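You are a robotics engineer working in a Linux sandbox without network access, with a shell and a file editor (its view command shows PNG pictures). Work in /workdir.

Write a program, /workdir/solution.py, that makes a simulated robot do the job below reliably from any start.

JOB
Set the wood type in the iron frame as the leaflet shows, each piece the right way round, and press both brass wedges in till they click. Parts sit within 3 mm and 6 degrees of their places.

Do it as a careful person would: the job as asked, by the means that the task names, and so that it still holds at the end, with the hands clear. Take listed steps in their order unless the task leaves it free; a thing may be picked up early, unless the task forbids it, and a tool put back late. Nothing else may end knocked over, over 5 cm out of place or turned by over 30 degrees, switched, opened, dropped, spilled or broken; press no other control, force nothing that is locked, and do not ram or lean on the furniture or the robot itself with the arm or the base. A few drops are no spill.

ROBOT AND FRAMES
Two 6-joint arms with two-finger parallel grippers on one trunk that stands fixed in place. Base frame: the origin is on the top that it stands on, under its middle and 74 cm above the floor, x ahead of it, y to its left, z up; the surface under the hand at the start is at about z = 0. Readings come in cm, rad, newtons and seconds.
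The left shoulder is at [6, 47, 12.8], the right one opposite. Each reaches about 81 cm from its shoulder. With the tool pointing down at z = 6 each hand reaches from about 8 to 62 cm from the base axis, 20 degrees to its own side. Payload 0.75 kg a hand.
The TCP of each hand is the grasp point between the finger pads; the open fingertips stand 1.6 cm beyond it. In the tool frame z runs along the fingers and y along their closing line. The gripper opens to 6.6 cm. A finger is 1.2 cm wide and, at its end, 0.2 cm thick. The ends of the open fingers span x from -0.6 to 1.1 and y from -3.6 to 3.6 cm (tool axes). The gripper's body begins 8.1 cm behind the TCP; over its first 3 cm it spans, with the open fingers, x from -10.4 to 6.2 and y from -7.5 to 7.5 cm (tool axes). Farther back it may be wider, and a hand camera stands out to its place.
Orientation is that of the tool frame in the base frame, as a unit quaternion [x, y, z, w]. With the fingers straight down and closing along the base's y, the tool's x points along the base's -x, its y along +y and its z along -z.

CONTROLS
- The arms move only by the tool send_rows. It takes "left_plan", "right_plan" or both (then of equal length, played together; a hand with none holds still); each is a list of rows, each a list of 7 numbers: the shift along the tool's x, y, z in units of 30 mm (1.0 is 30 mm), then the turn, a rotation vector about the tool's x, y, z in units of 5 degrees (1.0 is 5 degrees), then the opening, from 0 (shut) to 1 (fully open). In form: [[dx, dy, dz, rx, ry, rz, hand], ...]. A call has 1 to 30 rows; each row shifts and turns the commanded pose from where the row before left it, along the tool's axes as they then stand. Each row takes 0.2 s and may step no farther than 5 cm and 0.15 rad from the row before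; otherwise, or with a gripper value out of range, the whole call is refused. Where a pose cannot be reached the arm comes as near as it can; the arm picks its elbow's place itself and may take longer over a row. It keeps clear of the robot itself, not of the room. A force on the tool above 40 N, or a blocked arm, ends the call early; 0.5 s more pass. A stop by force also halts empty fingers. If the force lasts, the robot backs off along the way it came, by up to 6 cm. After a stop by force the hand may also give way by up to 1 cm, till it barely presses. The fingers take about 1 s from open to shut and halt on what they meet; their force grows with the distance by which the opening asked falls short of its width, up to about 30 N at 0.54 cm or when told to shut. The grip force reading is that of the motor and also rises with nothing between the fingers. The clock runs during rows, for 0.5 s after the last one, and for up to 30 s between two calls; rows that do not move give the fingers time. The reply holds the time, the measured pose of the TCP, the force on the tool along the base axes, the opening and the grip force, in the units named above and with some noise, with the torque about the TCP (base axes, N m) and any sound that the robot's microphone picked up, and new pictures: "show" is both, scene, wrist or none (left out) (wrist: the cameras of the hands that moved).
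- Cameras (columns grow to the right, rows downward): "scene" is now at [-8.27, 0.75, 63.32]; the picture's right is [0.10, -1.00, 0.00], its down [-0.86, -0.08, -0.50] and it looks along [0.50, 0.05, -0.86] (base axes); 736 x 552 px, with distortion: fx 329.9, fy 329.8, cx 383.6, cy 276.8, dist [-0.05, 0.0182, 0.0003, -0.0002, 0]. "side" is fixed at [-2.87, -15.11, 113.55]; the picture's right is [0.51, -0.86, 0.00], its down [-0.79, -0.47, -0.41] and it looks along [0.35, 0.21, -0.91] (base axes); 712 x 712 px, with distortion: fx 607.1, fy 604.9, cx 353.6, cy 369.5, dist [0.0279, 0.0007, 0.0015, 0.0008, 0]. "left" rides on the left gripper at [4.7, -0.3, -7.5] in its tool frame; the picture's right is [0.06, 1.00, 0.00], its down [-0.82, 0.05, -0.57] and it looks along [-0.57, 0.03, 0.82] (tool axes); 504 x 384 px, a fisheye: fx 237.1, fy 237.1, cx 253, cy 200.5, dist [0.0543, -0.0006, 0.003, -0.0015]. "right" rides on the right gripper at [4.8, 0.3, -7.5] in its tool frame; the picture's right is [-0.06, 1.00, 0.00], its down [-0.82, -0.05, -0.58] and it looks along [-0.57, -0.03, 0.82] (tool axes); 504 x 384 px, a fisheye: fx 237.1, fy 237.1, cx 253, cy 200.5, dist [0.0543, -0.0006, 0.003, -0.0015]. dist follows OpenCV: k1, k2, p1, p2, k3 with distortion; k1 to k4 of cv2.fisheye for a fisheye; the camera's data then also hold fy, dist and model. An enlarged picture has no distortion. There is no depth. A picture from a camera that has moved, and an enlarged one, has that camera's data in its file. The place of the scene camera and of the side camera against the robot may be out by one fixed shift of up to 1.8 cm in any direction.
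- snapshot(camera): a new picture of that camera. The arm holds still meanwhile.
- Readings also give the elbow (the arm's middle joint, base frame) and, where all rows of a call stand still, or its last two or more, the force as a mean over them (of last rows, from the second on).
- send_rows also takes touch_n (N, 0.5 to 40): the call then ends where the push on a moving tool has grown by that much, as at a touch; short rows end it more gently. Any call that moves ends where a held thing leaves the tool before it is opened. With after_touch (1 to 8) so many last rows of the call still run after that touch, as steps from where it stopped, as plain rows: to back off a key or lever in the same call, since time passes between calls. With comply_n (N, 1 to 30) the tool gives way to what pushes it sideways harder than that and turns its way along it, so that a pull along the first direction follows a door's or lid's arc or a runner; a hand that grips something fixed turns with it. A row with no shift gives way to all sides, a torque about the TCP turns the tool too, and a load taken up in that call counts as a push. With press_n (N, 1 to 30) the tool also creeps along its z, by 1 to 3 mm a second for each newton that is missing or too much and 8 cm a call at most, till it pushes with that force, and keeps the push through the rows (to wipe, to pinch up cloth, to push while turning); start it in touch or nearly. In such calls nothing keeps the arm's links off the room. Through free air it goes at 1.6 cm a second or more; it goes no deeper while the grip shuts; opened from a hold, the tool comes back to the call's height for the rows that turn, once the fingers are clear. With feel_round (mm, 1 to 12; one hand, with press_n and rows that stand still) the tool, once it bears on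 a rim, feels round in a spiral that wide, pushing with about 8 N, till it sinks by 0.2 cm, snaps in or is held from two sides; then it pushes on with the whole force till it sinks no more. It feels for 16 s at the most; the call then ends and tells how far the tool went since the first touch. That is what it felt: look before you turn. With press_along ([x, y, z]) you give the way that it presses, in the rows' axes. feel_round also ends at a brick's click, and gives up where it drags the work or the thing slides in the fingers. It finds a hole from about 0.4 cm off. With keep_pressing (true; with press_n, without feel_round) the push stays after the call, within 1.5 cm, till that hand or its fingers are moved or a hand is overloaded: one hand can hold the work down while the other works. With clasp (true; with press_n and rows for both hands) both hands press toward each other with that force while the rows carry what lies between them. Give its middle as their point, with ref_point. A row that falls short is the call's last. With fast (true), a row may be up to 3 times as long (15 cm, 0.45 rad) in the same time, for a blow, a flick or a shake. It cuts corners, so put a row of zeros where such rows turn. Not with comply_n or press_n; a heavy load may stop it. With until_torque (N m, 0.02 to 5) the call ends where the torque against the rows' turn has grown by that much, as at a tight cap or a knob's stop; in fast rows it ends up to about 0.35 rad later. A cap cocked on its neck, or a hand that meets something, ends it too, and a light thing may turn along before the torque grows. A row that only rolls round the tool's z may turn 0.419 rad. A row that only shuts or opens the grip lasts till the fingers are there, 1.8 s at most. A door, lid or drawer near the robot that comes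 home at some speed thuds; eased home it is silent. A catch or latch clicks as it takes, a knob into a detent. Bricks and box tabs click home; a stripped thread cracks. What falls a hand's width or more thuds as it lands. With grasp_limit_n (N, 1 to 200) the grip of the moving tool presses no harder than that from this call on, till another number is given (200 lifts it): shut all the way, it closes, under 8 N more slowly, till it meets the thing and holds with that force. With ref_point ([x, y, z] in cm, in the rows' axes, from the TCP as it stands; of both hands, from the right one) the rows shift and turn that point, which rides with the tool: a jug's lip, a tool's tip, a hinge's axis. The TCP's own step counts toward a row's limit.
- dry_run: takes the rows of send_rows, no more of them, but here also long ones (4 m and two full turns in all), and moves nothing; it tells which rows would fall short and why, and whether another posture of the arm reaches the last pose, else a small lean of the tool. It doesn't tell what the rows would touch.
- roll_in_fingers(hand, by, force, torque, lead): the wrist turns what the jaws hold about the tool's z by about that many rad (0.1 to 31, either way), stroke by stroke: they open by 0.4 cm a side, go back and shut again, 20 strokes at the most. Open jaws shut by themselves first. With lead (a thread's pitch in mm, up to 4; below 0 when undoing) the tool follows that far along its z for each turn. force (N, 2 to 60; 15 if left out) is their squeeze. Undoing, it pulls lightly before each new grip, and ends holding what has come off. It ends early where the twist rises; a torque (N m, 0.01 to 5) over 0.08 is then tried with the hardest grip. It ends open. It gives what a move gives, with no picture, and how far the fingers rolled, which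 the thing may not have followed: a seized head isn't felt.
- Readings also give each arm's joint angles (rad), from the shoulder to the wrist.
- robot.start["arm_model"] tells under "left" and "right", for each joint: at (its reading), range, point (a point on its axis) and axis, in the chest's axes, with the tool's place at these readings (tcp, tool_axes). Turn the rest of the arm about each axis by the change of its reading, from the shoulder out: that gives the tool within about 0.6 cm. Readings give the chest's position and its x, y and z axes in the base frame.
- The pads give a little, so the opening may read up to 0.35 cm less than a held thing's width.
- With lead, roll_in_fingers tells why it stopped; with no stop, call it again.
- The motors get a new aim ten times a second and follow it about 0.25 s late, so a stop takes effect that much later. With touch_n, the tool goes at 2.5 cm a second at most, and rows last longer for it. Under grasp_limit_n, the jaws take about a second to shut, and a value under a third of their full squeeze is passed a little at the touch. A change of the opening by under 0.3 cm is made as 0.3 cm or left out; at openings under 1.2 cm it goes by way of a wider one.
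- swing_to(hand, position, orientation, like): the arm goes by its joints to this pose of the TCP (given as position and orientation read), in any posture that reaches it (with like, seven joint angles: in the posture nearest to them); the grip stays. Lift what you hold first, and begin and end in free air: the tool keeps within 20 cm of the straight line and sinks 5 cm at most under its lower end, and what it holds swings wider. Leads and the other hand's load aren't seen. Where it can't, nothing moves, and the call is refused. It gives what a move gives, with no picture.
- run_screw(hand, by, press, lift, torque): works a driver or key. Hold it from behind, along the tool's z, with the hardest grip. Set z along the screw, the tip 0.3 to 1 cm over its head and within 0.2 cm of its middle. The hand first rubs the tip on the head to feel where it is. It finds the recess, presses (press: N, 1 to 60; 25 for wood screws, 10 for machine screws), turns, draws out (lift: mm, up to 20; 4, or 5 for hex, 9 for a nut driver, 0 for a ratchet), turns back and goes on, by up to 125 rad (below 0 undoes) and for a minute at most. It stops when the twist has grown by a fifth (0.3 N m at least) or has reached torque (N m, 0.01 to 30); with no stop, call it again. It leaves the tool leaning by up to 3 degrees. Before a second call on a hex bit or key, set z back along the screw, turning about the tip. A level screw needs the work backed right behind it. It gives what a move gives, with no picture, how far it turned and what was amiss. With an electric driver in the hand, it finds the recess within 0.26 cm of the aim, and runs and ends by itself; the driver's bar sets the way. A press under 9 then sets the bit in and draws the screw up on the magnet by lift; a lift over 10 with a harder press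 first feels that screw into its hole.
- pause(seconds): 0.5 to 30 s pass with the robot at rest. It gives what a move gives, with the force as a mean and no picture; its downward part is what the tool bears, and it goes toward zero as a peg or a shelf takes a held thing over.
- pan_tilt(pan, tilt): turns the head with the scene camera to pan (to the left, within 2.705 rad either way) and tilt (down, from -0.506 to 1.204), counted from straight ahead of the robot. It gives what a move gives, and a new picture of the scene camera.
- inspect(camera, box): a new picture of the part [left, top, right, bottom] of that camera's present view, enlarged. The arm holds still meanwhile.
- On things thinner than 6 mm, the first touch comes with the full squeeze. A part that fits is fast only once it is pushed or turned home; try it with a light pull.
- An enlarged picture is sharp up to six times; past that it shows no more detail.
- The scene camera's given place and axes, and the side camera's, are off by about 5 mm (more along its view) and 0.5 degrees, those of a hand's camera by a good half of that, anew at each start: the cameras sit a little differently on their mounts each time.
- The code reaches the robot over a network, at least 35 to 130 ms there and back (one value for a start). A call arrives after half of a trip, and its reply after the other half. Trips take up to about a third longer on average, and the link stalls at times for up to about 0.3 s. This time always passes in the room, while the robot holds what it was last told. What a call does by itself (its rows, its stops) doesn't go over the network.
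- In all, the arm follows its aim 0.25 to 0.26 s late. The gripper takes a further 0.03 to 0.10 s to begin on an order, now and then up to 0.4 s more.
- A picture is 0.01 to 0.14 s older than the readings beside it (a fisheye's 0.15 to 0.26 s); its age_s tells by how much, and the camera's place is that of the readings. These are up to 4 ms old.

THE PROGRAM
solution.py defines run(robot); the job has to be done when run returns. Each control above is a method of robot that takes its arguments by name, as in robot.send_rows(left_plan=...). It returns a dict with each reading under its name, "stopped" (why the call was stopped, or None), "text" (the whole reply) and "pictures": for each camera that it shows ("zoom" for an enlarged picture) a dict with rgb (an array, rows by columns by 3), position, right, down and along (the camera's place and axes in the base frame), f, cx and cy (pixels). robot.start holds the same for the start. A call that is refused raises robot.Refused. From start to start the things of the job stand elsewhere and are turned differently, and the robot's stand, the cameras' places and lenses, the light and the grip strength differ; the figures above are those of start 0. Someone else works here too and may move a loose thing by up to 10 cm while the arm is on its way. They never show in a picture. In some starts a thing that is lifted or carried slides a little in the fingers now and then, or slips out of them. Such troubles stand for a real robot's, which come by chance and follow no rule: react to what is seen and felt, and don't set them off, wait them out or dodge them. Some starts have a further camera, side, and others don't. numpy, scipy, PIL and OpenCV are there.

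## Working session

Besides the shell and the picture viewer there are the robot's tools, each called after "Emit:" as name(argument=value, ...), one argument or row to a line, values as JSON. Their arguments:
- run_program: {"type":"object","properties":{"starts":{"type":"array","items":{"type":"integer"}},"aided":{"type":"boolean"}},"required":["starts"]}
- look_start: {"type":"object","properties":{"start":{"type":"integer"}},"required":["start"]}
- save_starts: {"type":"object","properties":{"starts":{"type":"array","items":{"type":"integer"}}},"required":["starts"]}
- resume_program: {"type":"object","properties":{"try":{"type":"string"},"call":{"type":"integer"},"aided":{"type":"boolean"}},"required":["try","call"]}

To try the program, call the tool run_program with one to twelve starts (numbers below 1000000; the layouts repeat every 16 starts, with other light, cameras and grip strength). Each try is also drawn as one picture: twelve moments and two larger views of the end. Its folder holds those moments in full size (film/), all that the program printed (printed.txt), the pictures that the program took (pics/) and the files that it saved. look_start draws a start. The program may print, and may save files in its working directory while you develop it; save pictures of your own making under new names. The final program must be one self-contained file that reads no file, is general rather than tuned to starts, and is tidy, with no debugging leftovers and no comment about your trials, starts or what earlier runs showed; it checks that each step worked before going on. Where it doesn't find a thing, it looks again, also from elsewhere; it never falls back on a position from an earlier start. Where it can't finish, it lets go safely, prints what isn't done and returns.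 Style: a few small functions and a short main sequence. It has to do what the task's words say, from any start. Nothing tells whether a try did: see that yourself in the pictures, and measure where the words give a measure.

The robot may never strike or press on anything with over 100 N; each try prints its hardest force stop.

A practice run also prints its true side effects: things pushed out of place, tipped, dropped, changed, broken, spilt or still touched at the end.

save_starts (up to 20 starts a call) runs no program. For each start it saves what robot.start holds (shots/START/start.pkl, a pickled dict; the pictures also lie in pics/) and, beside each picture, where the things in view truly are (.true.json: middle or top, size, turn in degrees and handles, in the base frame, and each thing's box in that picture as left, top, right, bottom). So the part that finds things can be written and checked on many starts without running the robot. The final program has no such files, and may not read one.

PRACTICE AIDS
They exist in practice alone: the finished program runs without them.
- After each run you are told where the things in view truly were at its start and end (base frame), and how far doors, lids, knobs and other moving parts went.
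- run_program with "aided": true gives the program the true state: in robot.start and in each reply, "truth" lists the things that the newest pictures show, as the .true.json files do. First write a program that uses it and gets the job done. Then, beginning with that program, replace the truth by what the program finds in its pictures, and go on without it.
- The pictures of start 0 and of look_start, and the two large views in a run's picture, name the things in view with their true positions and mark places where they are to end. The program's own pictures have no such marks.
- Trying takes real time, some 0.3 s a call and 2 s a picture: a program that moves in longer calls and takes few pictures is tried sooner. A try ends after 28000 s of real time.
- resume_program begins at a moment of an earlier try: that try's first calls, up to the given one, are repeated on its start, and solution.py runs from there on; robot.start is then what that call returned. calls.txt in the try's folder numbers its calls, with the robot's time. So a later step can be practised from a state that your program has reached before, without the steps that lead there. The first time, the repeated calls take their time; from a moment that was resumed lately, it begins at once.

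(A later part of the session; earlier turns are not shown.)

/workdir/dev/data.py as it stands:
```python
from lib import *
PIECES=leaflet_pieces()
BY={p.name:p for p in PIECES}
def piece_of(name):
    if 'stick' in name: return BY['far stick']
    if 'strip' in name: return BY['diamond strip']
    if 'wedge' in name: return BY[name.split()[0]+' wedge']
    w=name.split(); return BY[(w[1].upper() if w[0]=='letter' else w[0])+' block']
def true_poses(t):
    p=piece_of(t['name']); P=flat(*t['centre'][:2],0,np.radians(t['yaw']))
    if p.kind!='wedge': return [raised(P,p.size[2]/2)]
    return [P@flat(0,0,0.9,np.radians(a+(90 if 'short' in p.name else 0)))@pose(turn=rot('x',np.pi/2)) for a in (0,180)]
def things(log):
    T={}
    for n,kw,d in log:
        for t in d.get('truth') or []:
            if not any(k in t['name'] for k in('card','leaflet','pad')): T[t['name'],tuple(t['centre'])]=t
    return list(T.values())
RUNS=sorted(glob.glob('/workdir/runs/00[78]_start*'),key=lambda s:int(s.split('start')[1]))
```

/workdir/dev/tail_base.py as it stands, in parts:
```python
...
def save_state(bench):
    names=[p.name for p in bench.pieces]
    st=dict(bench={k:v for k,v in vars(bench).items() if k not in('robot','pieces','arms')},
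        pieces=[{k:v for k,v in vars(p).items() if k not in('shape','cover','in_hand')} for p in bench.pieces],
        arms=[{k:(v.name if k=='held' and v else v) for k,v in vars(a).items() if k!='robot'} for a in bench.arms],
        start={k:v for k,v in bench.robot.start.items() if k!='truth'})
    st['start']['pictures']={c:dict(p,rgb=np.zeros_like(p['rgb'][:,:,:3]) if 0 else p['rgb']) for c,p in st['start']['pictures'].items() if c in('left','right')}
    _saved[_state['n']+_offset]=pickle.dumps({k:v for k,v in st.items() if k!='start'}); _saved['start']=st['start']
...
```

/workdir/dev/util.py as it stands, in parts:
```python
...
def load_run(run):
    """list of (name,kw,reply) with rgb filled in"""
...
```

```bash
cd /workdir && cat src/h_actions.py
```

```text
# ---------------------------------------------------------------- moving about and looking

CALIBRATION_VIEWS = ((0, 0, 25), (70, 0, 21), (140, -20, 19), (30, -30, 19), (-40, 0, 17), (-90, -20, 19),
                     (-140, -20, 19), (0, 0, 17))  # the hand's turn and lean in degrees, and its distance
SEARCH_SPOTS = ((26, 64), (42, 52), (30, 30), (44, 20), (20, 8), (42, 0))  # on each arm's own side


def home(arm):
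    return pose((26, arm.shoulder[1] * 0.93, 32), DOWN)


def park(bench, arm):
    """Take the arm up and aside, out of the way of the other arm and the head's view."""
    if arm.parked:
        return
    rise(arm)
    end, up = arm.joints_for(home(arm)), arm.joints_for(raised(arm.pose, max(0, 25 - arm.pose[2, 3])))
    path = None if bench.heights is None else route(bench, arm, end)
    arm.follow(path or arm.line(arm.aim, up, 3) + arm.line(up, end, 3))
    arm.parked = True


def rise(arm):
    T = arm.hand(arm.aim)
    if T[2, 3] < carry_height(arm.held) - 0.3:
        arm.glide(raised(T, carry_height(arm.held) - T[2, 3]), step=1.0)


def travel(bench, arm, T):
    for other in bench.arms:
        if other is not arm:
            park(bench, other)
    rise(arm)
    path = route(bench, arm, arm.joints_for(T))
    if path is None:
        raise Trouble(f'the {arm.side} arm has no free way')
    arm.follow(path)
    if np.linalg.norm(arm.miss()) > 1.5:
        arm.start_afresh()
        raise Trouble(f'the {arm.side} arm did not get where it was sent')


def lower(arm, T):
    """Come down to pose T, which should be in free air."""
    if np.abs(arm.joints_for(T) - arm.aim).max() > 0.6:
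        raise Trouble(f'the {arm.side} hand would have to swing round too low down')
    arm.glide(T)
    if arm.miss()[2] < 0.9:
        arm.settle()
    if arm.miss()[2] > 0.5:
        raise Trouble(f'the {arm.side} hand met something on its way down')


def fit_frame(bench, arm, view, angle=0.0):
    """Fit the frame in a view from the hand that may point `angle` off; None if it can't be made out."""
    camera = arm.camera(view)
    others = view.fingers + bench.bodies(camera) + ([(arm.held.cover, inv(arm.mount) @ arm.hold)] if arm.held else [])
    if angle:
        fit = search(view, FRAME, inv(camera) @ bench.frame, angle, [20 * angle] * 3 + [1.5 * angle] * 3, others)
    else:
        fit = Fit(view, FRAME, inv(camera) @ bench.frame, [0.15] * 3 + [0.008] * 3, others, reaches=(5, 4, 3, 2, 2))
    trace('frame', arm.side, fit.share, fit.count, untwist(inv(bench.frame) @ camera @ fit.pose) * [1, 1, 1, 57, 57, 57])  #D
    keep('frame', fit.pose)  #D
    return fit if fit.share > 0.55 and fit.count > 50 else None


def sight_frame(bench, arm, views, angle=0.0):
    """Learn the arm's errors from views of the frame."""
    for view in views:
        fit = fit_frame(bench, arm, view, angle)
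        if fit:
            arm.note(view.joints, fit)
    arm.learn(bench.frame)


def sight_fingers(arm):
    """Find where the hand's camera sits from how it sees the fingertips; whether they were made out."""
    shape, expected = fingertips(arm.width), inv(arm.mount)
    view = arm.look(View(arm.robot.start['pictures'][arm.side]).box_round(apply(expected, shape.corners) * (1.15, 1.15, 1), 0.3))
    view.fingers = []
    poses = [pose(shift) @ expected for shift in product(np.arange(-1, 1.01, 0.1), np.arange(-1, 1.01, 0.1), (-0.5, 0, 0.5))]
    T = poses[Edges(view, shape, expected).scores(np.array(poses), 4).argmax()]
    fit = Fit(view, shape, T, [0.5] * 3 + [0.002] * 3, reaches=(14, 8, 5, 3, 2, 2))
    trace('fingers', arm.side, fit.share, untwist(inv(fit.pose) @ expected))  #D
    if fit.share > 0.6:
        arm.mount = inv(fit.pose)
    return fit.share > 0.6


def hover(bench, arm, spot, yaw, lean, distance):
    """Take the hand to where its camera looks at a spot, if there is room; whether it went."""
    outward = math.atan2(*(spot - arm.shoulder)[1::-1])
    turn = rot('z', outward + np.radians(yaw)) @ DOWN @ rot('y', -np.radians(lean))
    T = pose(spot - turn @ (arm.mount[:3, 3] + distance * arm.mount[:3, 2]), turn)
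    if not bench.allows(arm, arm.joints_for(T), FULL_WIDTH, bench.obstacles(), finger_gap=1.5):
        return False
    travel(bench, arm, T)
    return True


def calibrate(bench, arm):
    """Learn where the fingers truly are by looking at them and at the frame from several sides."""
    inward = (arm.shoulder - bench.frame[:3, 3]) * (1, 1, 0)
    spot, fingers_seen, views = bench.frame[:3, 3] + max(5, np.linalg.norm(inward) - 56) * unit(inward), False, []
    arm.set_fingers(4.5)
    for angles in CALIBRATION_VIEWS:
        if hover(bench, arm, spot, *angles):
            fingers_seen = fingers_seen or sight_fingers(arm)
            if fingers_seen:
                views.append(arm.look())
                sight_frame(bench, arm, views[-1:], 0.14 if len(arm.sightings) < 2 else 0.08)
    arm.sightings = []
    sight_frame(bench, arm, views)
    if len(arm.sightings) < 4:
        raise Trouble(f'the {arm.side} hand could not make out the frame')
    arm.calibrated = True


def search_by_hand(bench):
    """Look for the pieces that the head cannot see with the hands' cameras."""
    for arm, (x, y) in product(bench.arms, SEARCH_SPOTS):
        arm.opening = FULL_WIDTH
        if bench.missing() and hover(bench, arm, np.array([x, y * np.sign(arm.shoulder[1]), 0]), 0, -15, 26):
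            view = arm.look()
            for close_up in bench.scan(view, arm.camera(view)):
                bench.recognise(*close_up, [USUAL_RESTS, OTHER_RESTS], 0.6)


def sight_piece(bench, arm, piece, slide, needed=0.5, doubt=None):
    """Look at a resting piece that may be `slide` off, and correct its pose; whether it was seen."""
    view, T = arm.look(), levelled(piece.pose)
    camera, places = arm.camera(view), apply(T, piece.hull)[:, :2]
    others = view.fingers + bench.bodies(camera, piece, frame=True)
    chart = Chart(view, camera, places.min(0) - slide, places.max(0) + slide, 7, level=T[2, 3])
    turns = np.arange(-4, 5) * (0.02 if piece.long else 0.08)
    slid = chart.match(piece.shape, [pose(T[:3, 3], rot('z', turn) @ T[:3, :3]) for turn in turns])[2]
    T, fit = fit_resting(view, camera, piece, [T, slid], others, doubt, 0.15 if piece.kind in ('block', 'strip') else 0.03)
    if bench.on_stone(T[:3, 3], margin=piece.size[0] / 2) and not bench.lies_flat(piece):
        tilted, askew = fit_askew(view, camera, piece, slid, chart, others)
        trace('   askew?', fit.merit, askew.merit, untwist(inv(T) @ tilted) * [1, 1, 1, 57, 57, 57])  #D
        T, fit = (tilted, askew) if askew.merit > fit.merit + 0.05 else (T, fit)
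    trace('piece', piece.name, fit.share, fit.count, T[:3, 3], T[:3, 3] - piece.pose[:3, 3])  #D
    keep('piece', piece.name, fit.pose)  #D
    if fit.share > needed:
        piece.pose = T
    return fit.share > needed


def sight_held(bench, arm, view):
    """Find how the held piece now sits between the fingers; whether it was made out.

    A plain stick's slide along itself looks like a tilt, and so does a wedge's tilt like a slide."""
    piece, wedge = arm.held, arm.held.kind == 'wedge'
    shape = piece.in_hand if abs(arm.hold[2, 2]) > 0.6 else piece.shape
    others = [] if wedge else view.fingers + bench.bodies(arm.camera(view), frame=True)
    across, gripped = np.abs(arm.hold[1, :3]).round(), inv(arm.mount) @ arm.first_hold
    plain, tilt = piece.kind == 'stick', 0 if wedge else 0.2 / piece.size[0]
    spread = np.r_[np.where(across + (plain, 0, 0), 0.04, 0.15), 0.006 + tilt * across]
    fit = Fit(view, shape, gripped, spread, others, reaches=(8, 6, 4, 2, 2))
    if fit.share < 0.7:
        shifts = product([0] if plain else np.arange(-1.5, 1.6, 0.15), np.arange(-0.3, 1, 0.15))
        turns = [0] if wedge else np.arange(-0.45, 0.46, 0.015 if piece.long else 0.075)
        slips = [inv(arm.mount) @ pose((x, 0, z), rot('y', turn)) @ arm.first_hold for (x, z), turn in product(shifts, turns)]
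        scores = Edges(view, shape, gripped, others).scores(np.array(slips), 3)
        slipped = Fit(view, shape, slips[scores.argmax()], spread, others)
        trace('   slip?', fit.share, fit.count, slipped.share, slipped.count)  #D
        if slipped.count > fit.count and slipped.share > max(0.5, fit.share + 0.14):
            fit, arm.first_hold = slipped, arm.mount @ slipped.pose
    trace('held', piece.name, fit.share, fit.count, untwist(inv(gripped) @ fit.pose) * [1, 1, 1, 57, 57, 57])  #D
    keep('held', piece.name, fit.pose)  #D
    if fit.share > 0.4:
        arm.hold = arm.mount @ fit.pose
    return fit.share > 0.4


# ---------------------------------------------------------------- handling the pieces

def pick(bench, piece, move):
    """Look at a piece from above and again from close by, take it and lift it."""
    arm, width, before = move.arm, grip_width(piece, move.grip), piece.pose
    arm.opening, above = move.opening, carried(piece.pose @ move.grip)
    if lean_of(above) > 0.5 and bench.allows(arm, arm.joints_for(plumb(above)), arm.opening, bench.obstacles()):
        above = plumb(above)
    travel(bench, arm, above)
    if not sight_piece(bench, arm, piece, 2.5, doubt=0.15) or (piece.pose[:3, :3] * before[:3, :3]).sum() < 2.5:
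        raise Trouble(f'the {piece.name} is not where it was')
    leaning = lean_of(piece.pose @ move.grip) > lean_of(above) + 0.1
    if leaning:
        travel(bench, arm, carried(piece.pose @ move.grip))
    lower(arm, raised(piece.pose @ move.grip, 1.4))
    if not sight_piece(bench, arm, piece, 0.8, needed=0.7 if leaning else 0.5) and not leaning:
        raise Trouble(f'the {piece.name} is not where it was')
    lower(arm, piece.pose @ move.grip)
    hold = inv(arm.pose) @ piece.pose
    arm.set_fingers(0)
    trace('gripped', piece.name, arm.width, width, untwist(hold @ move.grip) * [1, 1, 1, 57, 57, 57])  #D
    if not width - 0.5 < arm.width < width + 0.25:
        arm.set_fingers(move.opening)
        raise Trouble(f'the fingers missed the {piece.name}')
    arm.hold = arm.first_hold = pose(hold[:3, 3] * (1, 0, 1), inv(move.grip)[:3, :3])
    arm.held, piece.pose = piece, None
    rise(arm)


def let_go(arm, spare):
    piece = arm.held
    piece.pose, arm.held = levelled(arm.pose @ arm.hold), None
    arm.set_fingers(arm.width + spare)
    arm.aim = arm.joints


def set_down(arm):
    """Lower the held piece straight down till it rests on the table or on something else, and let go."""
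    while arm.held:
        foot = apply(arm.hand(arm.aim) @ arm.hold, arm.held.shape.corners)[:, 2].min()
        if foot < -0.05 or arm.miss()[2] > 0.5:
            return let_go(arm, 1.2)
        arm.glide(raised(arm.hand(arm.aim), -min(0.5, foot + 0.1)), step=0.3)


def put_down(bench, arm, T):
    """Lay the held piece on the table at pose T."""
    travel(bench, arm, carried(T @ inv(arm.hold), arm.held))
    sight_held(bench, arm, arm.look())
    lower(arm, raised(T @ inv(arm.hold), 0.8))
    set_down(arm)
    rise(arm)


def lay_aside(bench, arm):
    """Put down what the hand holds, if it still does."""
    piece = arm.held
    if piece is None:
        return
    arm.set_fingers(0)
    if arm.width < grip_width(piece, inv(arm.hold)) - 0.6:
        arm.held = None
        return
    rise(arm)
    obstacles = bench.obstacles()
    for T in free_poses(bench, piece, levelled(arm.pose @ arm.hold)[:3, :3], obstacles):
        if room_for(bench, arm, T @ inv(arm.hold), arm.width + 1.2, obstacles):
            return put_down(bench, arm, T)
    raise Trouble(f'there is no room to put the {piece.name} down')


def on_the_way(piece, seat, way, forward, aside, height, tilt=0.0):
    """A pose of a piece near its seat: shifted along itself (`way` tells which end leads), aside, raised and tilted."""
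    turn = Rotation.from_rotvec(way * tilt * piece.goal[:3, 1]).as_matrix() @ seat[:3, :3]
    foot = seat[:3, 3] * (1, 1, 0) + way * forward * piece.goal[:3, 0] + (0, aside, height)
    return pose(foot, turn) @ pose((0, 0, piece.size[2] / 2))


def entry(piece, seat, way):
    """The steps, for `on_the_way`, that lead a piece to its seat: first in free air, then along the walls.

    A piece that fits closely between two walls goes in with one end first, is slid to that wall and levelled."""
    if piece.kind == 'block':
        gap = way * min(0.6, (HALF_X - seat[0, 3] - piece.size[0] / 2) / 2)
        return [(gap, 0, TYPE_HEIGHT + 0.5), (gap, 0, WALL + 0.35)], [(gap, 0, 0.25), (-0.25 * way, 0, 0.25)]
    if piece.kind == 'wedge':
        tilt = math.asin(1.1 / piece.size[0])
        return ([(-0.45, 0, TYPE_HEIGHT + 0.9, tilt), (-0.45, 0, WALL + 0.9, tilt)],
                [(-0.45, 0, WALL, tilt), (0.35, 0, WALL, tilt), (0.3, 0, WALL - 0.55), (0.1, 0, 0.5)])
    aside = -np.sign(seat[1, 3]) if abs(seat[1, 3]) > 3 else 0
    return ([(-1.5, aside, WALL + 1.9, 0.1)],
            [(-1.5, aside, 1.15, 0.1), (0.45, aside, 0.4), (0, aside, 0.2), (0, -0.2 * aside, 0.15), (0, -0.1 * aside, -0.05)])


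def feel_for_wall(bench, arm, T, forward):
    """Slide the held piece on from pose T, 1.5 cm short of a wall, till it stops; that tells how it sits in the hand."""
    for distance in np.arange(1.0, 3.6, 0.5):
        arm.glide(pose(distance * forward) @ T @ inv(arm.hold), step=0.4)
        lag = -arm.miss() @ forward
        trace('   wall?', distance, lag, arm.force)  #D
        if lag > 0.42:
            arm.hold = arm.first_hold = inv(arm.pose) @ pose((1.5 - distance + lag) * forward) @ arm.pose @ arm.hold
            return


def try_entry(bench, arm, seat, way):
    """Lead the held piece into the frame; whether it got down to its seat."""
    piece = arm.held
    free, touching = ([bench.frame @ on_the_way(piece, seat, way, *step) for step in steps] for steps in entry(piece, seat, way))
    travel(bench, arm, carried(free[0] @ inv(arm.hold), piece))
    if not sight_held(bench, arm, arm.look()):
        raise Trouble(f'the {piece.name} cannot be made out in the hand')
    lower(arm, free[0] @ inv(arm.hold))
    view = arm.look()
    sight_held(bench, arm, view)
    sight_frame(bench, arm, [view])
    for T in free:
        lower(arm, T @ inv(arm.hold))
    for T in touching:
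        arm.glide(T @ inv(arm.hold), step=0.4)
        trace('touch', untwist(inv(T) @ arm.pose @ arm.hold)[3:] * 57, (inv(bench.frame) @ arm.pose @ arm.hold)[:3, 3] - seat[:3, 3], 'aim', (inv(bench.frame) @ T)[:3, 3] - seat[:3, 3], arm.force, arm.joints[2])  #D
        truth(bench, arm, piece)  #D
        if piece.long and T is touching[0]:
            feel_for_wall(bench, arm, T, way * bench.frame[:3, 0])
    height = (inv(bench.frame) @ arm.pose @ arm.hold)[2, 3] - piece.goal[2, 3]
    return height < dict(wedge=1.1, block=0.7).get(piece.kind, 0.45)


def insert(bench, arm, seat):
    """Set the held piece on its seat in the frame, and see that it is there."""
    piece = arm.held
    way = np.sign((piece.goal[:3, 0] @ (seat @ inv(arm.hold))[:3, :3]) @ (-1, 1, 0))
    if not any(try_entry(bench, arm, seat, way * end) for end in (1, -1, 1)):
        raise Trouble(f'the {piece.name} does not go into the frame')
    let_go(arm, 0.6)
    piece.pose[2, 3] = STONE_TOP + piece.goal[2, 3]
    rise(arm)
    seen = sight_piece(bench, arm, piece, 1.2, needed=0.35)
    trace('in frame', piece.name, untwist(inv(piece.goal) @ inv(bench.frame) @ piece.pose) * [1, 1, 1, 57, 57, 57])  #D
    truth(bench, arm, piece)  #D
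    if not (seen and bench.is_set(piece)):
        raise Trouble(f'the {piece.name} was not seen in its place')


def bare_hand(bench, poses):
    """The arm and the half turn about z with which shut fingers best reach poses given in the frame's axes."""
    choices = []
    for arm, turn, lean in product(bench.arms, (np.eye(4), HALF_TURN), np.radians([0, 10, 20])):
        outward = unit((bench.frame[:3, 3] - arm.shoulder) * (1, 1, 0))
        tipped = Rotation.from_rotvec(lean * np.cross(outward, (0, 0, 1))).as_matrix()
        hands = [pose((bench.frame @ T)[:3, 3], tipped @ (bench.frame @ T @ turn)[:3, :3]) for T in poses]
        joints = [arm.joints_for(T) for T in hands + [carried(hands[0])]]
        if all(arm.reaches(q) and bench.allows(arm, q, 0, bench.obstacles(), finger_gap=-2) for q in joints):
            choices.append((strain(arm, hands[0]) + 0.3 * arm.parked + 0.05 * abs(joints[0][5] - arm.aim[5]), arm, hands))
    if not choices:
        raise Trouble('no hand reaches into the frame')
    return min(choices, key=lambda choice: choice[0])[1:]


def reach_in(bench, points, way):
    """Bring shut fingers, closing along `way`, over the first of some points in the frame; the hand's poses at them."""
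    arm, hands = bare_hand(bench, [grip_pose(point, way, (0, 0, -1)) for point in points])
    arm.opening = 0.0
    travel(bench, arm, carried(hands[0]))
    sight_frame(bench, arm, [arm.look()])
    return arm, hands


def push(bench, pieces, start, end):
    """Close pieces up by pushing them along the stone, with shut fingertips, from one point of the frame to another."""
    save_state(bench)  #D
    step = (start, *(piece.moves for piece in pieces))
    if step in bench.done:
        return
    start, end = np.array(start), np.array(end)
    way = unit((end - start) * (1, 1, 0))
    arm, (above, first, last, back) = reach_in(bench, [(*start[:2], TYPE_HEIGHT + 0.3), start, end, end - 0.5 * way], way)
    lower(arm, above)
    lower(arm, raised(first, 0.6))
    arm.glide(first, last, step=0.3)
    short = (end - (inv(bench.frame) @ arm.pose)[:3, 3]) @ way
    trace('pushed', (inv(bench.frame) @ arm.pose)[:3, 3], end, arm.force, short)  #D
    arm.glide(back, step=0.3)
    rise(arm)
    if short > 0.85:
        raise Trouble(f'the {pieces[0].name} does not close up')
    bench.done.add(step)
    for piece in pieces:
        piece.pose = bench.frame @ piece.goal
        truth(bench, arm, piece)  #D


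def bear_down(bench, arm, wedge):
    """From just above a wedge, press harder and harder; whether it clicked, and where the fingertips got to."""
    arm.heard, down = [], arm.pose[2, :3] * -1
    for force in (6, 14, 21, 28):
        arm.send([[0] * 7] * 12, press_n=force, press_along=list(down))
        tips = (inv(bench.frame) @ arm.pose)[:3, 3]
        trace('press', force, tips, arm.force, arm.heard)  #D
        clicked = any(word in sound for sound in arm.heard for word in ('snap', 'click'))
        if clicked or tips[2] > wedge.size[2] + 0.5:
            break
    arm.send([[*(-0.3 * down), 0, 0, 0, 0]] * 4)
    arm.start_afresh()
    return clicked, tips


def press(bench, wedge):
    """Press a wedge down till it clicks; as the arm gives way sideways under the load, later tries allow for that."""
    save_state(bench)  #D
    if wedge.name in bench.done:
        return
    arm, (above,) = reach_in(bench, [(*wedge.goal[:2, 3], wedge.size[2] + 0.8)], wedge.goal[:3, 1])
    for _ in range(3):
        lower(arm, above)
        clicked, tips = bear_down(bench, arm, wedge)
        truth(bench, arm, wedge)  #D
        if clicked:
            bench.done.add(wedge.name)
            return rise(arm)
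        if tips[2] > wedge.size[2] + 0.5:
            wedge.pose = raised(wedge.pose, tips[2] - wedge.size[2])
            raise Trouble(f'the {wedge.name} stands too high to be in its notch')
        above = pose(bench.frame[:3, :2] @ np.clip(wedge.goal[:2, 3] - tips[:2], -0.25, 0.25)) @ above
    raise Trouble(f'the {wedge.name} did not click')


# ---------------------------------------------------------------- the job

def set_piece(bench, piece):
    """Bring a piece into the frame, by way of the table if it has to be turned or to change hands."""
    save_state(bench)  #D
    while not bench.is_set(piece):
        if piece.pose is None:
            raise Trouble(f'the {piece.name} was not found')
        if piece.moves >= MOST_MOVES:
            raise Trouble(f'the {piece.name} has been moved too often')
        move = next_move(bench, piece)
        trace('MOVE', piece.name, move.arm.side, 'final' if move.final else move.target[:3, 3], move.cost, move.opening,  #D
              np.degrees(lean_of(piece.pose @ move.grip)), np.degrees(lean_of(move.target @ move.grip)))  #D
        try:
            pick(bench, piece, move)
            piece.moves += 1
            (insert if move.final else put_down)(bench, move.arm, move.target)
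        except Trouble:
            piece.failed.append(move)
            raise


def clear_hands(bench):
    for arm in bench.arms:
        lay_aside(bench, arm)
    for arm in bench.arms:
        park(bench, arm)


def get_ready(bench):
    """Empty and park the hands, find everything, and get to know the arms."""
    clear_hands(bench)
    if bench.heights is None:
        bench.map_table()
    bench.survey()
    for arm in bench.arms:
        if not arm.calibrated:
            calibrate(bench, arm)
            trace('errors', np.degrees(arm.errors[:6]), arm.errors[6:9], np.degrees(arm.errors[9:12]))  #D
    search_by_hand(bench)


def confirm(bench, pieces, is_right):
    """Check from the head, with the hands out of the way, that pieces are where they belong."""
    clear_hands(bench)
    bench.check_frame()
    for piece in pieces:
        if not is_right(piece):
            raise Trouble(f'the {piece.name} is not seen in its place')


def set_type(bench):
    """The leaflet's steps; those that are done already are passed over."""
    strip, far_stick, near_stick, *blocks, long_wedge, short_wedge = bench.pieces
    set_piece(bench, strip)
    set_piece(bench, far_stick)
    push(bench, [far_stick, strip], (0, -0.9, 0.7), (0, 1.9, 0.7))
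    for piece in [near_stick] + blocks:
        set_piece(bench, piece)
    push(bench, [near_stick] + blocks, (0, -5.78, 1.0), (0, -4.4, 0.8))
    push(bench, blocks[::-1], (11.1, -0.2, 1.2), (10.0, -0.2, 1.2))
    confirm(bench, bench.pieces[:-2], bench.is_set)
    for wedge in (long_wedge, short_wedge):
        set_piece(bench, wedge)
        press(bench, wedge)
    confirm(bench, bench.pieces, bench.sits_true)


def give_up(bench):
    """Leave the hands empty and clear, and say what is left to do."""
    for arm in bench.arms:
        for step in (partial(lay_aside, bench), set_down, partial(park, bench)):
            try:
                step(arm)
            except Exception as trouble:
                print(f'Trouble in clearing the {arm.side} hand: {trouble}.')
    for piece in bench.pieces:
        if not bench.sits_true(piece):
            print(f'Not done: the {piece.name} is not in its place.')
        elif piece.kind == 'wedge' and piece.name not in bench.done:
            print(f'Not done: the {piece.name} was not heard to click.')


def run(robot):
    bench, troubles = Bench(robot), Counter()
    while max(troubles.values(), default=0) < 4 and sum(troubles.values()) < 30:
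        try:
            get_ready(bench)
            set_type(bench)
            return print('The type is set, and both wedges have clicked.')
        except Exception as trouble:
            print(f'Looking again, because {trouble}.')
            trace('TROUBLE', trouble)  #D
            isinstance(trouble, Trouble) or __import__('traceback').print_exc(file=__import__('sys').stdout)  #D
            troubles[str(trouble)] += 1
    give_up(bench)
```

```bash
cd /workdir && sed -i "s/if k not in('shape','cover','in_hand')/if k not in('shape','cover','in_hand','failed')/" dev/tail_base.py && for r in runs/018_*; do echo == $r; grep -v -e '^ ' -e Traceback -e Error $r/printed.txt | head -20; grep -n TROUBLE $r/trace.txt; done; cat dev/show.py dev/overlay.py
```

```text
== runs/018_start10
cannot roll diamond strip
rolled diamond strip [0. 1. 0.]
rolled H block [1. 0. 0.]
cannot roll K block
rolled K block [ 0. -1.  0.]
rolled S block [-1.  0.  0.]
cannot roll S block
rolled S block [ 0.  0. -1.]
rolled short wedge [ 0.  0. -1.]
Looking again, because the star block is not where it was.
Looking again, because Can't pickle <class '<run_path>.Move'>: import of module '<run_path>' failed.
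Looking again, because Can't pickle <class '<run_path>.Move'>: import of module '<run_path>' failed.
Looking again, because Can't pickle <class '<run_path>.Move'>: import of module '<run_path>' failed.
Looking again, because Can't pickle <class '<run_path>.Move'>: import of module '<run_path>' failed.
Not done: the star block is not in its place.
Not done: the S block is not in its place.
Not done: the K block is not in its place.
Not done: the N block is not in its place.
Not done: the A block is not in its place.
Not done: the H block is not in its place.
305:[279 677] TROUBLE the star block is not where it was
355:[301 703] TROUBLE Can't pickle <class '<run_path>.Move'>: import of module '<run_path>' failed
404:[321 720] TROUBLE Can't pickle <class '<run_path>.Move'>: import of module '<run_path>' failed
452:[340 737] TROUBLE Can't pickle <class '<run_path>.Move'>: import of module '<run_path>' failed
501:[360 754] TROUBLE Can't pickle <class '<run_path>.Move'>: import of module '<run_path>' failed
== runs/018_start14
cannot roll diamond strip
rolled diamond strip [0. 1. 0.]
rolled N block [1. 0. 0.]
rolled T block [0. 1. 0.]
cannot roll K block
rolled K block [-1.  0.  0.]
cannot roll K block
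rolled K block [ 0.  0. -1.]
cannot roll long wedge
rolled long wedge [0. 0. 1.]
Looking again, because the far stick is not where it was.
Looking again, because Can't pickle <class '<run_path>.Move'>: import of module '<run_path>' failed.
Looking again, because Can't pickle <class '<run_path>.Move'>: import of module '<run_path>' failed.
Looking again, because Can't pickle <class '<run_path>.Move'>: import of module '<run_path>' failed.
Looking again, because Can't pickle <class '<run_path>.Move'>: import of module '<run_path>' failed.
Not done: the far stick is not in its place.
Not done: the near stick is not in its place.
Not done: the star block is not in its place.
Not done: the S block is not in its place.
Not done: the K block is not in its place.
218:[184 454] TROUBLE the far stick is not where it was
280:[210 485] TROUBLE Can't pickle <class '<run_path>.Move'>: import of module '<run_path>' failed
341:[232 502] TROUBLE Can't pickle <class '<run_path>.Move'>: import of module '<run_path>' failed
402:[254 518] TROUBLE Can't pickle <class '<run_path>.Move'>: import of module '<run_path>' failed
463:[276 536] TROUBLE Can't pickle <class '<run_path>.Move'>: import of module '<run_path>' failed
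== runs/018_start9
cannot roll diamond strip
rolled diamond strip [0. 1. 0.]
rolled S block [-1.  0.  0.]
rolled heart block [0. 1. 0.]
roll failed T block the left hand would have to swing round too low down
cannot roll T block
rolled T block [ 0.  0. -1.]
cannot roll long wedge
rolled long wedge [ 0.  0. -1.]
Looking again, because the far stick was not seen in its place.
Looking again, because Can't pickle <class '<run_path>.Move'>: import of module '<run_path>' failed.
Looking again, because Can't pickle <class '<run_path>.Move'>: import of module '<run_path>' failed.
Looking again, because Can't pickle <class '<run_path>.Move'>: import of module '<run_path>' failed.
Looking again, because Can't pickle <class '<run_path>.Move'>: import of module '<run_path>' failed.
Not done: the far stick is not in its place.
Not done: the near stick is not in its place.
Not done: the star block is not in its place.
Not done: the S block is not in its place.
Not done: the K block is not in its place.
Not done: the N block is not in its place.
297:[233 524] TROUBLE the far stick was not seen in its place
353:[258 548] TROUBLE Can't pickle <class '<run_path>.Move'>: import of module '<run_path>' failed
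408:[281 566] TROUBLE Can't pickle <class '<run_path>.Move'>: import of module '<run_path>' failed
463:[304 584] TROUBLE Can't pickle <class '<run_path>.Move'>: import of module '<run_path>' failed
518:[327 602] TROUBLE Can't pickle <class '<run_path>.Move'>: import of module '<run_path>' failed
import sys
from util import *
run=sys.argv[1]; ims=[]
for k in sys.argv[2:]:
    for f in sorted(glob.glob(f'/workdir/runs/{run}/pics/{int(k):03d}_*.png')):
        im=np.array(Image.open(f).convert('RGB')); im=cv2.resize(im,(504,384),interpolation=cv2.INTER_AREA)
        cv2.putText(im,k,(5,20),0,0.7,(255,255,0),2); ims.append(im)
save(grid(ims,min(3,len(ims))))
from data import *
import sys
def overlay(run,calls,scale=2,crop=None):
    log=load_run('/workdir/runs/'+run); K=pickle.load(open('/workdir/runs/'+run+'/keep.pkl','rb')); ims=[]
    for n in calls:
        view=View(list(log[n][2]['pictures'].values())[0])
        img=cv2.resize(view.rgb,None,fx=scale,fy=scale,interpolation=cv2.INTER_CUBIC)
        for kind in ('held','piece','frame'):
            for e in K.get(kind,[]):
                if e[0]==n:
                    shape=FRAME if kind=='frame' else BY[e[1]].shape
                    E=Edges(view,shape,e[-1])
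                    for p in E.pixels[::2]:
                        cv2.circle(img,tuple((((p+.5)*scale-.5)*16).astype(int)),10,(0,255,0) if kind!='frame' else (255,255,0),-1,cv2.LINE_AA,4)
        if crop: img=img[int(crop[1]*scale):int(crop[3]*scale),int(crop[0]*scale):int(crop[2]*scale)].copy()
        cv2.putText(img,str(n),(5,20),0,0.7,(255,0,255),2); ims.append(img)
    return ims
if __name__=='__main__':
    crop=eval(sys.argv[2]); scale=float(sys.argv[3])
    ims=overlay(sys.argv[1],[int(a) for a in sys.argv[4:]],scale,crop)
    save(grid(ims,min(len(ims),max(1,1600//ims[0].shape[1]))))
```

```bash
cd /workdir && grep -v -e match -e route -e settle runs/018_start9/trace.txt | cut -c1-220 | sed -n '1,200p' | awk '/ROLLED/{f=1} f' | head -90
```

```text
[148 381] ROLLED
[149 388] scene 0 0.92
[150 388] check 0.83 565
[151 390] scene 0.00 0.91
[152 390]       merits short wedge 0.57 0.42
[153 390]       merits long wedge 0.67 0.32
[157 390]       merits T block 0.74 0.56
[159 390]       merits star block 0.81 0.50
[160 390]       merits A block 0.76 0.38
[162 390]       merits K block 0.68 0.48
[164 398] scene 0.60 0.92
[167 400] scene -0.60 0.92
[171 400]       merits S block 0.70 0.58
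[171 400]       merits heart block 0.76 0.66
[171 400] MOVE diamond strip right final 0.03 2.85 0.00 0.00
[174 414] piece diamond strip 0.82 569 [ 38.73 -44.3    1.03] [ 0.05  0.03 -0.11]
[178 419] piece diamond strip 0.84 533 [ 38.66 -44.25   1.05] [-0.07  0.05  0.02]
[180 423] gripped diamond strip 1.09 1.25 [ 0.02  0.02  0.12  0.   -0.28 -0.55]
[183 432] held diamond strip 0.80 440 [ 0.05  0.02  0.13 -0.05 -0.06  0.05]
[189 438] held diamond strip 0.80 443 [ 0.05  0.02  0.13 -0.05  0.01  0.05]
[189 438] frame right 0.83 150 [-0.04  0.03  0.09  0.27  0.25 -0.08]
[191 442] touch [-0.26  0.62  0.86] [-1.34 -0.93  0.97] aim [-1.39 -1.    1.14] [0.  0.3 2.4] 1.57
[191 442]    TRUE diamond border strip [38.9, -13.7, 4.2] -89.00 tilt 5 true-believed [-1.52  0.81  0.08]
[192 443]    wall? 1.00 0.11 [ 8.4  8.7 -1. ]
[193 444]    wall? 1.50 0.06 [8.  7.6 0. ]
[194 446]    wall? 2.00 0.54 [ 7.4 10.6 -2.2]
[195 450] touch [ 0.24 -0.29  0.59] [ 0.05 -1.23  0.36] aim [ 0.45 -1.    0.4 ] [-6.  -4.2 -2.2] 1.57
[195 450]    TRUE diamond border strip [38.7, -15.1, 3.6] -89.00 tilt 0 true-believed [-1.52  0.9   0.09]
[196 451] touch [0.18 0.13 0.02] [ 0.04 -1.11  0.06] aim [-0.  -1.   0.2] [-6.6 -6.  -0.3] 1.56
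[196 451]    TRUE diamond border strip [38.8, -15.1, 3.3] -90.00 tilt 0 true-believed [-1.5   0.87  0.09]
[197 452] touch [ 0.4  -0.17  0.12] [-0.02 -0.13 -0.09] aim [-0.    0.2   0.15] [-9.6 -6.6 -0.5] 1.53
[197 452]    TRUE diamond border strip [39.8, -15.0, 3.2] -90.00 tilt 0 true-believed [-1.54  0.9   0.14]
[198 453] touch [ 0.48 -0.09  0.13] [-0.02 -0.13 -0.09] aim [ 0.    0.1  -0.05] [-4.  -1.9  2.6] 1.53
[198 453]    TRUE diamond border strip [39.8, -15.0, 3.2] -90.00 tilt 0 true-believed [-1.54  0.9   0.14]
[201 457] piece diamond strip 0.61 412 [ 38.82 -16.55   3.1 ] [-0.08 -0.   -0.05]
[201 457] in frame diamond strip [  -0.01   -0.22   -0.05    0.     -0.   -178.88]
[201 457]    TRUE diamond border strip [39.7, -15.0, 3.2] -90.00 tilt 0 true-believed [-1.54  0.89  0.1 ]
[201 457] MOVE far stick right final 0.56 3.70 11.00 11.00
[205 477] piece far stick 0.57 154 [ 17.73 -35.22   0.7 ] [0.04 0.07 0.  ]
[208 482] piece far stick 0.51 133 [ 18.14 -35.41   0.71] [ 0.4  -0.19  0.01]
[210 485] gripped far stick 1.98 2.10 [-0.01  0.    0.09 -0.2  -0.13  0.02]
[213 495]    slip? 0.47 87 0.40 77
[213 495] held far stick 0.47 87 [-0.   -0.04 -0.08  0.03 -1.16  0.23]
[218 500]    slip? 0.53 123 0.42 98
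[218 500] held far stick 0.53 123 [ 0.   -0.04 -0.19  0.04 -3.23 -0.09]
[218 500] frame right 0.88 135 [ 0.03 -0.03 -0.04  0.7  -0.26  0.01]
[220 505] touch [-0.07  0.22 -0.07] [ 1.42 -0.01  1.02] aim [1.43 0.   1.15] [0.6 1.7 3.4] 1.67
[220 505]    TRUE spacing stick [36.4, -23.1, 4.6] -90.00 tilt 5 true-believed [5.09 0.7  0.88]
[221 506]    wall? 1.00 0.08 [-5.6 -6.2 -1.1]
[222 508]    wall? 1.50 0.04 [-6.2 -6.3 -1.7]
[223 509]    wall? 2.00 -0.10 [-6.8 -6.4 -0.5]
[224 510]    wall? 2.50 0.05 [-5.3 -6.6 -0.5]
[225 511]    wall? 3.00 0.05 [-6.4 -7.2  0. ]
[226 512]    wall? 3.50 -0.02 [-5.2 -7.5  0. ]
[227 518] touch [-0.27  0.1   0.36] [-0.66 -0.1   0.6 ] aim [-0.45 -0.    0.4 ] [ 6.1  8.  -0.2] 1.69
[227 518]    TRUE spacing stick [36.4, -21.1, 3.9] -89.00 tilt 2 true-believed [5.18 0.79 0.6 ]
[228 519] touch [-0.28  0.1   0.33] [-0.26 -0.12  0.44] aim [ 0.  -0.   0.2] [5.9 8.  0.4] 1.71
[228 519]    TRUE spacing stick [36.4, -21.5, 3.9] -90.00 tilt 3 true-believed [5.18 0.81 0.76]
[229 520] touch [ 0.   -0.23  0.56] [-0.15 -0.17  0.06] aim [ 0.   -0.    0.15] [0.8 1.1 3.4] 1.72
[229 520]    TRUE spacing stick [36.4, -21.6, 3.7] -89.00 tilt 5 true-believed [5.17 0.87 0.94]
[230 521] touch [ 0.02 -0.07  0.32] [-0.13 -0.14 -0.02] aim [ 0.   -0.   -0.05] [-2.2 -0.8  7.1] 1.72
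[230 521]    TRUE spacing stick [36.4, -21.6, 3.7] -89.00 tilt 5 true-believed [5.15 0.83 1.02]
[233 524] piece far stick 0.42 106 [ 35.49 -18.2    2.7 ] [-0.05 -1.74 -0.  ]
[233 524] in frame far stick [   1.61   -1.9    -0.      0.     -0.   -178.9 ]
[233 524]    TRUE spacing stick [36.4, -21.6, 3.7] -89.00 tilt 5 true-believed [3.41 0.89 1.  ]
[233 524] TROUBLE the far stick was not seen in its place
[236 536] scene 0 0.89
[237 536] check 0.79 474
[237 536]    check diamond strip 0.93 0.93 [  -0.01   -0.2    -0.05   -0.     -0.   -178.77]
[238 538] scene 0.00 0.90
[239 538]       merits long wedge 0.67 0.32
[240 538]       merits short wedge 0.56 0.40
[242 538]       merits T block 0.73 0.59
[245 538]       merits A block 0.77 0.42
[246 538]       merits star block 0.84 0.56
[248 538]       merits K block 0.70 0.48
[250 545] scene 0.60 0.83
[253 548] scene -0.60 0.90
[258 548]       merits S block 0.71 0.57
[258 548]       merits heart block 0.71 0.66
[258 548] TROUBLE Can't pickle <class '<run_path>.Move'>: import of module '<run_path>' failed
[259 553] scene 0 0.90
[260 553] check 0.80 474
[260 553]    check diamond strip 0.93 0.93 [  -0.01   -0.19   -0.06   -0.     -0.   -178.77]
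[261 555] scene 0.00 0.91
[262 555]       merits long wedge 0.68 0.31
[263 555]       merits short wedge 0.56 0.41
[266 555]       merits T block 0.73 0.58
[268 555]       merits star block 0.85 0.57
[270 555]       merits A block 0.76 0.41
```

```bash
cd /workdir/dev && export OMP_NUM_THREADS=1 && python overlay.py 018_start9 None 1 205 208 213 233 && grep -n "match" ../runs/018_start9/trace.txt | grep -i stick | head -20; python - <<'E'
from util import *
log=load_run('/workdir/runs/018_start9')
for n in (0,148,171,205):
    t=log[n][2].get('truth')
    if t: print(n,[(x['name'],x['centre'],x['yaw']) for x in t if 'stick' in x['name'] or 'frame' in x['name']])
E
```

```text
13:[13 20] match [('far stick', 48.2, np.float32(0.86)), ('near stick', 48.2, np.float32(0.86))]
26:[18 20] match [('diamond strip', 54.9, np.float32(0.84)), ('near stick', 1.2, np.float32(0.02))]
36:[24 30] match [('near stick', 64.6, np.float32(0.85))]
135:[132 370] match [('far stick', 47.9, np.float32(0.85)), ('near stick', 47.9, np.float32(0.85))]
152:[139 370] match [('diamond strip', 54.8, np.float32(0.84)), ('near stick', 1.2, np.float32(0.02))]
165:[147 381] match [('near stick', 64.8, np.float32(0.85))]
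186:[155 390] match [('far stick', 47.9, np.float32(0.85)), ('near stick', 47.9, np.float32(0.85))]
200:[161 390] match [('diamond strip', 54.9, np.float32(0.84)), ('near stick', 1.1, np.float32(0.02))]
216:[170 400] match [('near stick', 64.9, np.float32(0.86))]
302:[237 536] match [('far stick', 57.5, np.float32(0.99)), ('near stick', 57.5, np.float32(0.99))]
342:[256 548] match [('near stick', 63.9, np.float32(0.84))]
357:[260 553] match [('far stick', 57.5, np.float32(0.99)), ('near stick', 57.5, np.float32(0.99))]
397:[279 566] match [('near stick', 64.6, np.float32(0.85))]
412:[283 571] match [('far stick', 57.5, np.float32(0.99)), ('near stick', 57.5, np.float32(0.99))]
452:[302 584] match [('near stick', 64.0, np.float32(0.84))]
467:[306 589] match [('far stick', 57.6, np.float32(0.99)), ('near stick', 57.6, np.float32(0.99))]
507:[325 602] match [('near stick', 63.8, np.float32(0.84))]
0 [('spacing stick', [30.5, -63.3, 0.7], -2.0), ('spacing stick', [18.4, -33.5, 0.7], -29.0)]
148 [('spacing stick', [30.5, -63.3, 0.7], -2.0), ('spacing stick', [18.4, -33.5, 0.7], -29.0)]
171 [('spacing stick', [30.5, -63.3, 0.7], -2.0), ('spacing stick', [18.4, -33.5, 0.7], -29.0)]
205 [('spacing stick', [30.5, -63.3, 0.7], -2.0), ('spacing stick', [24.9, -37.0, 0.7], -29.0)]
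```

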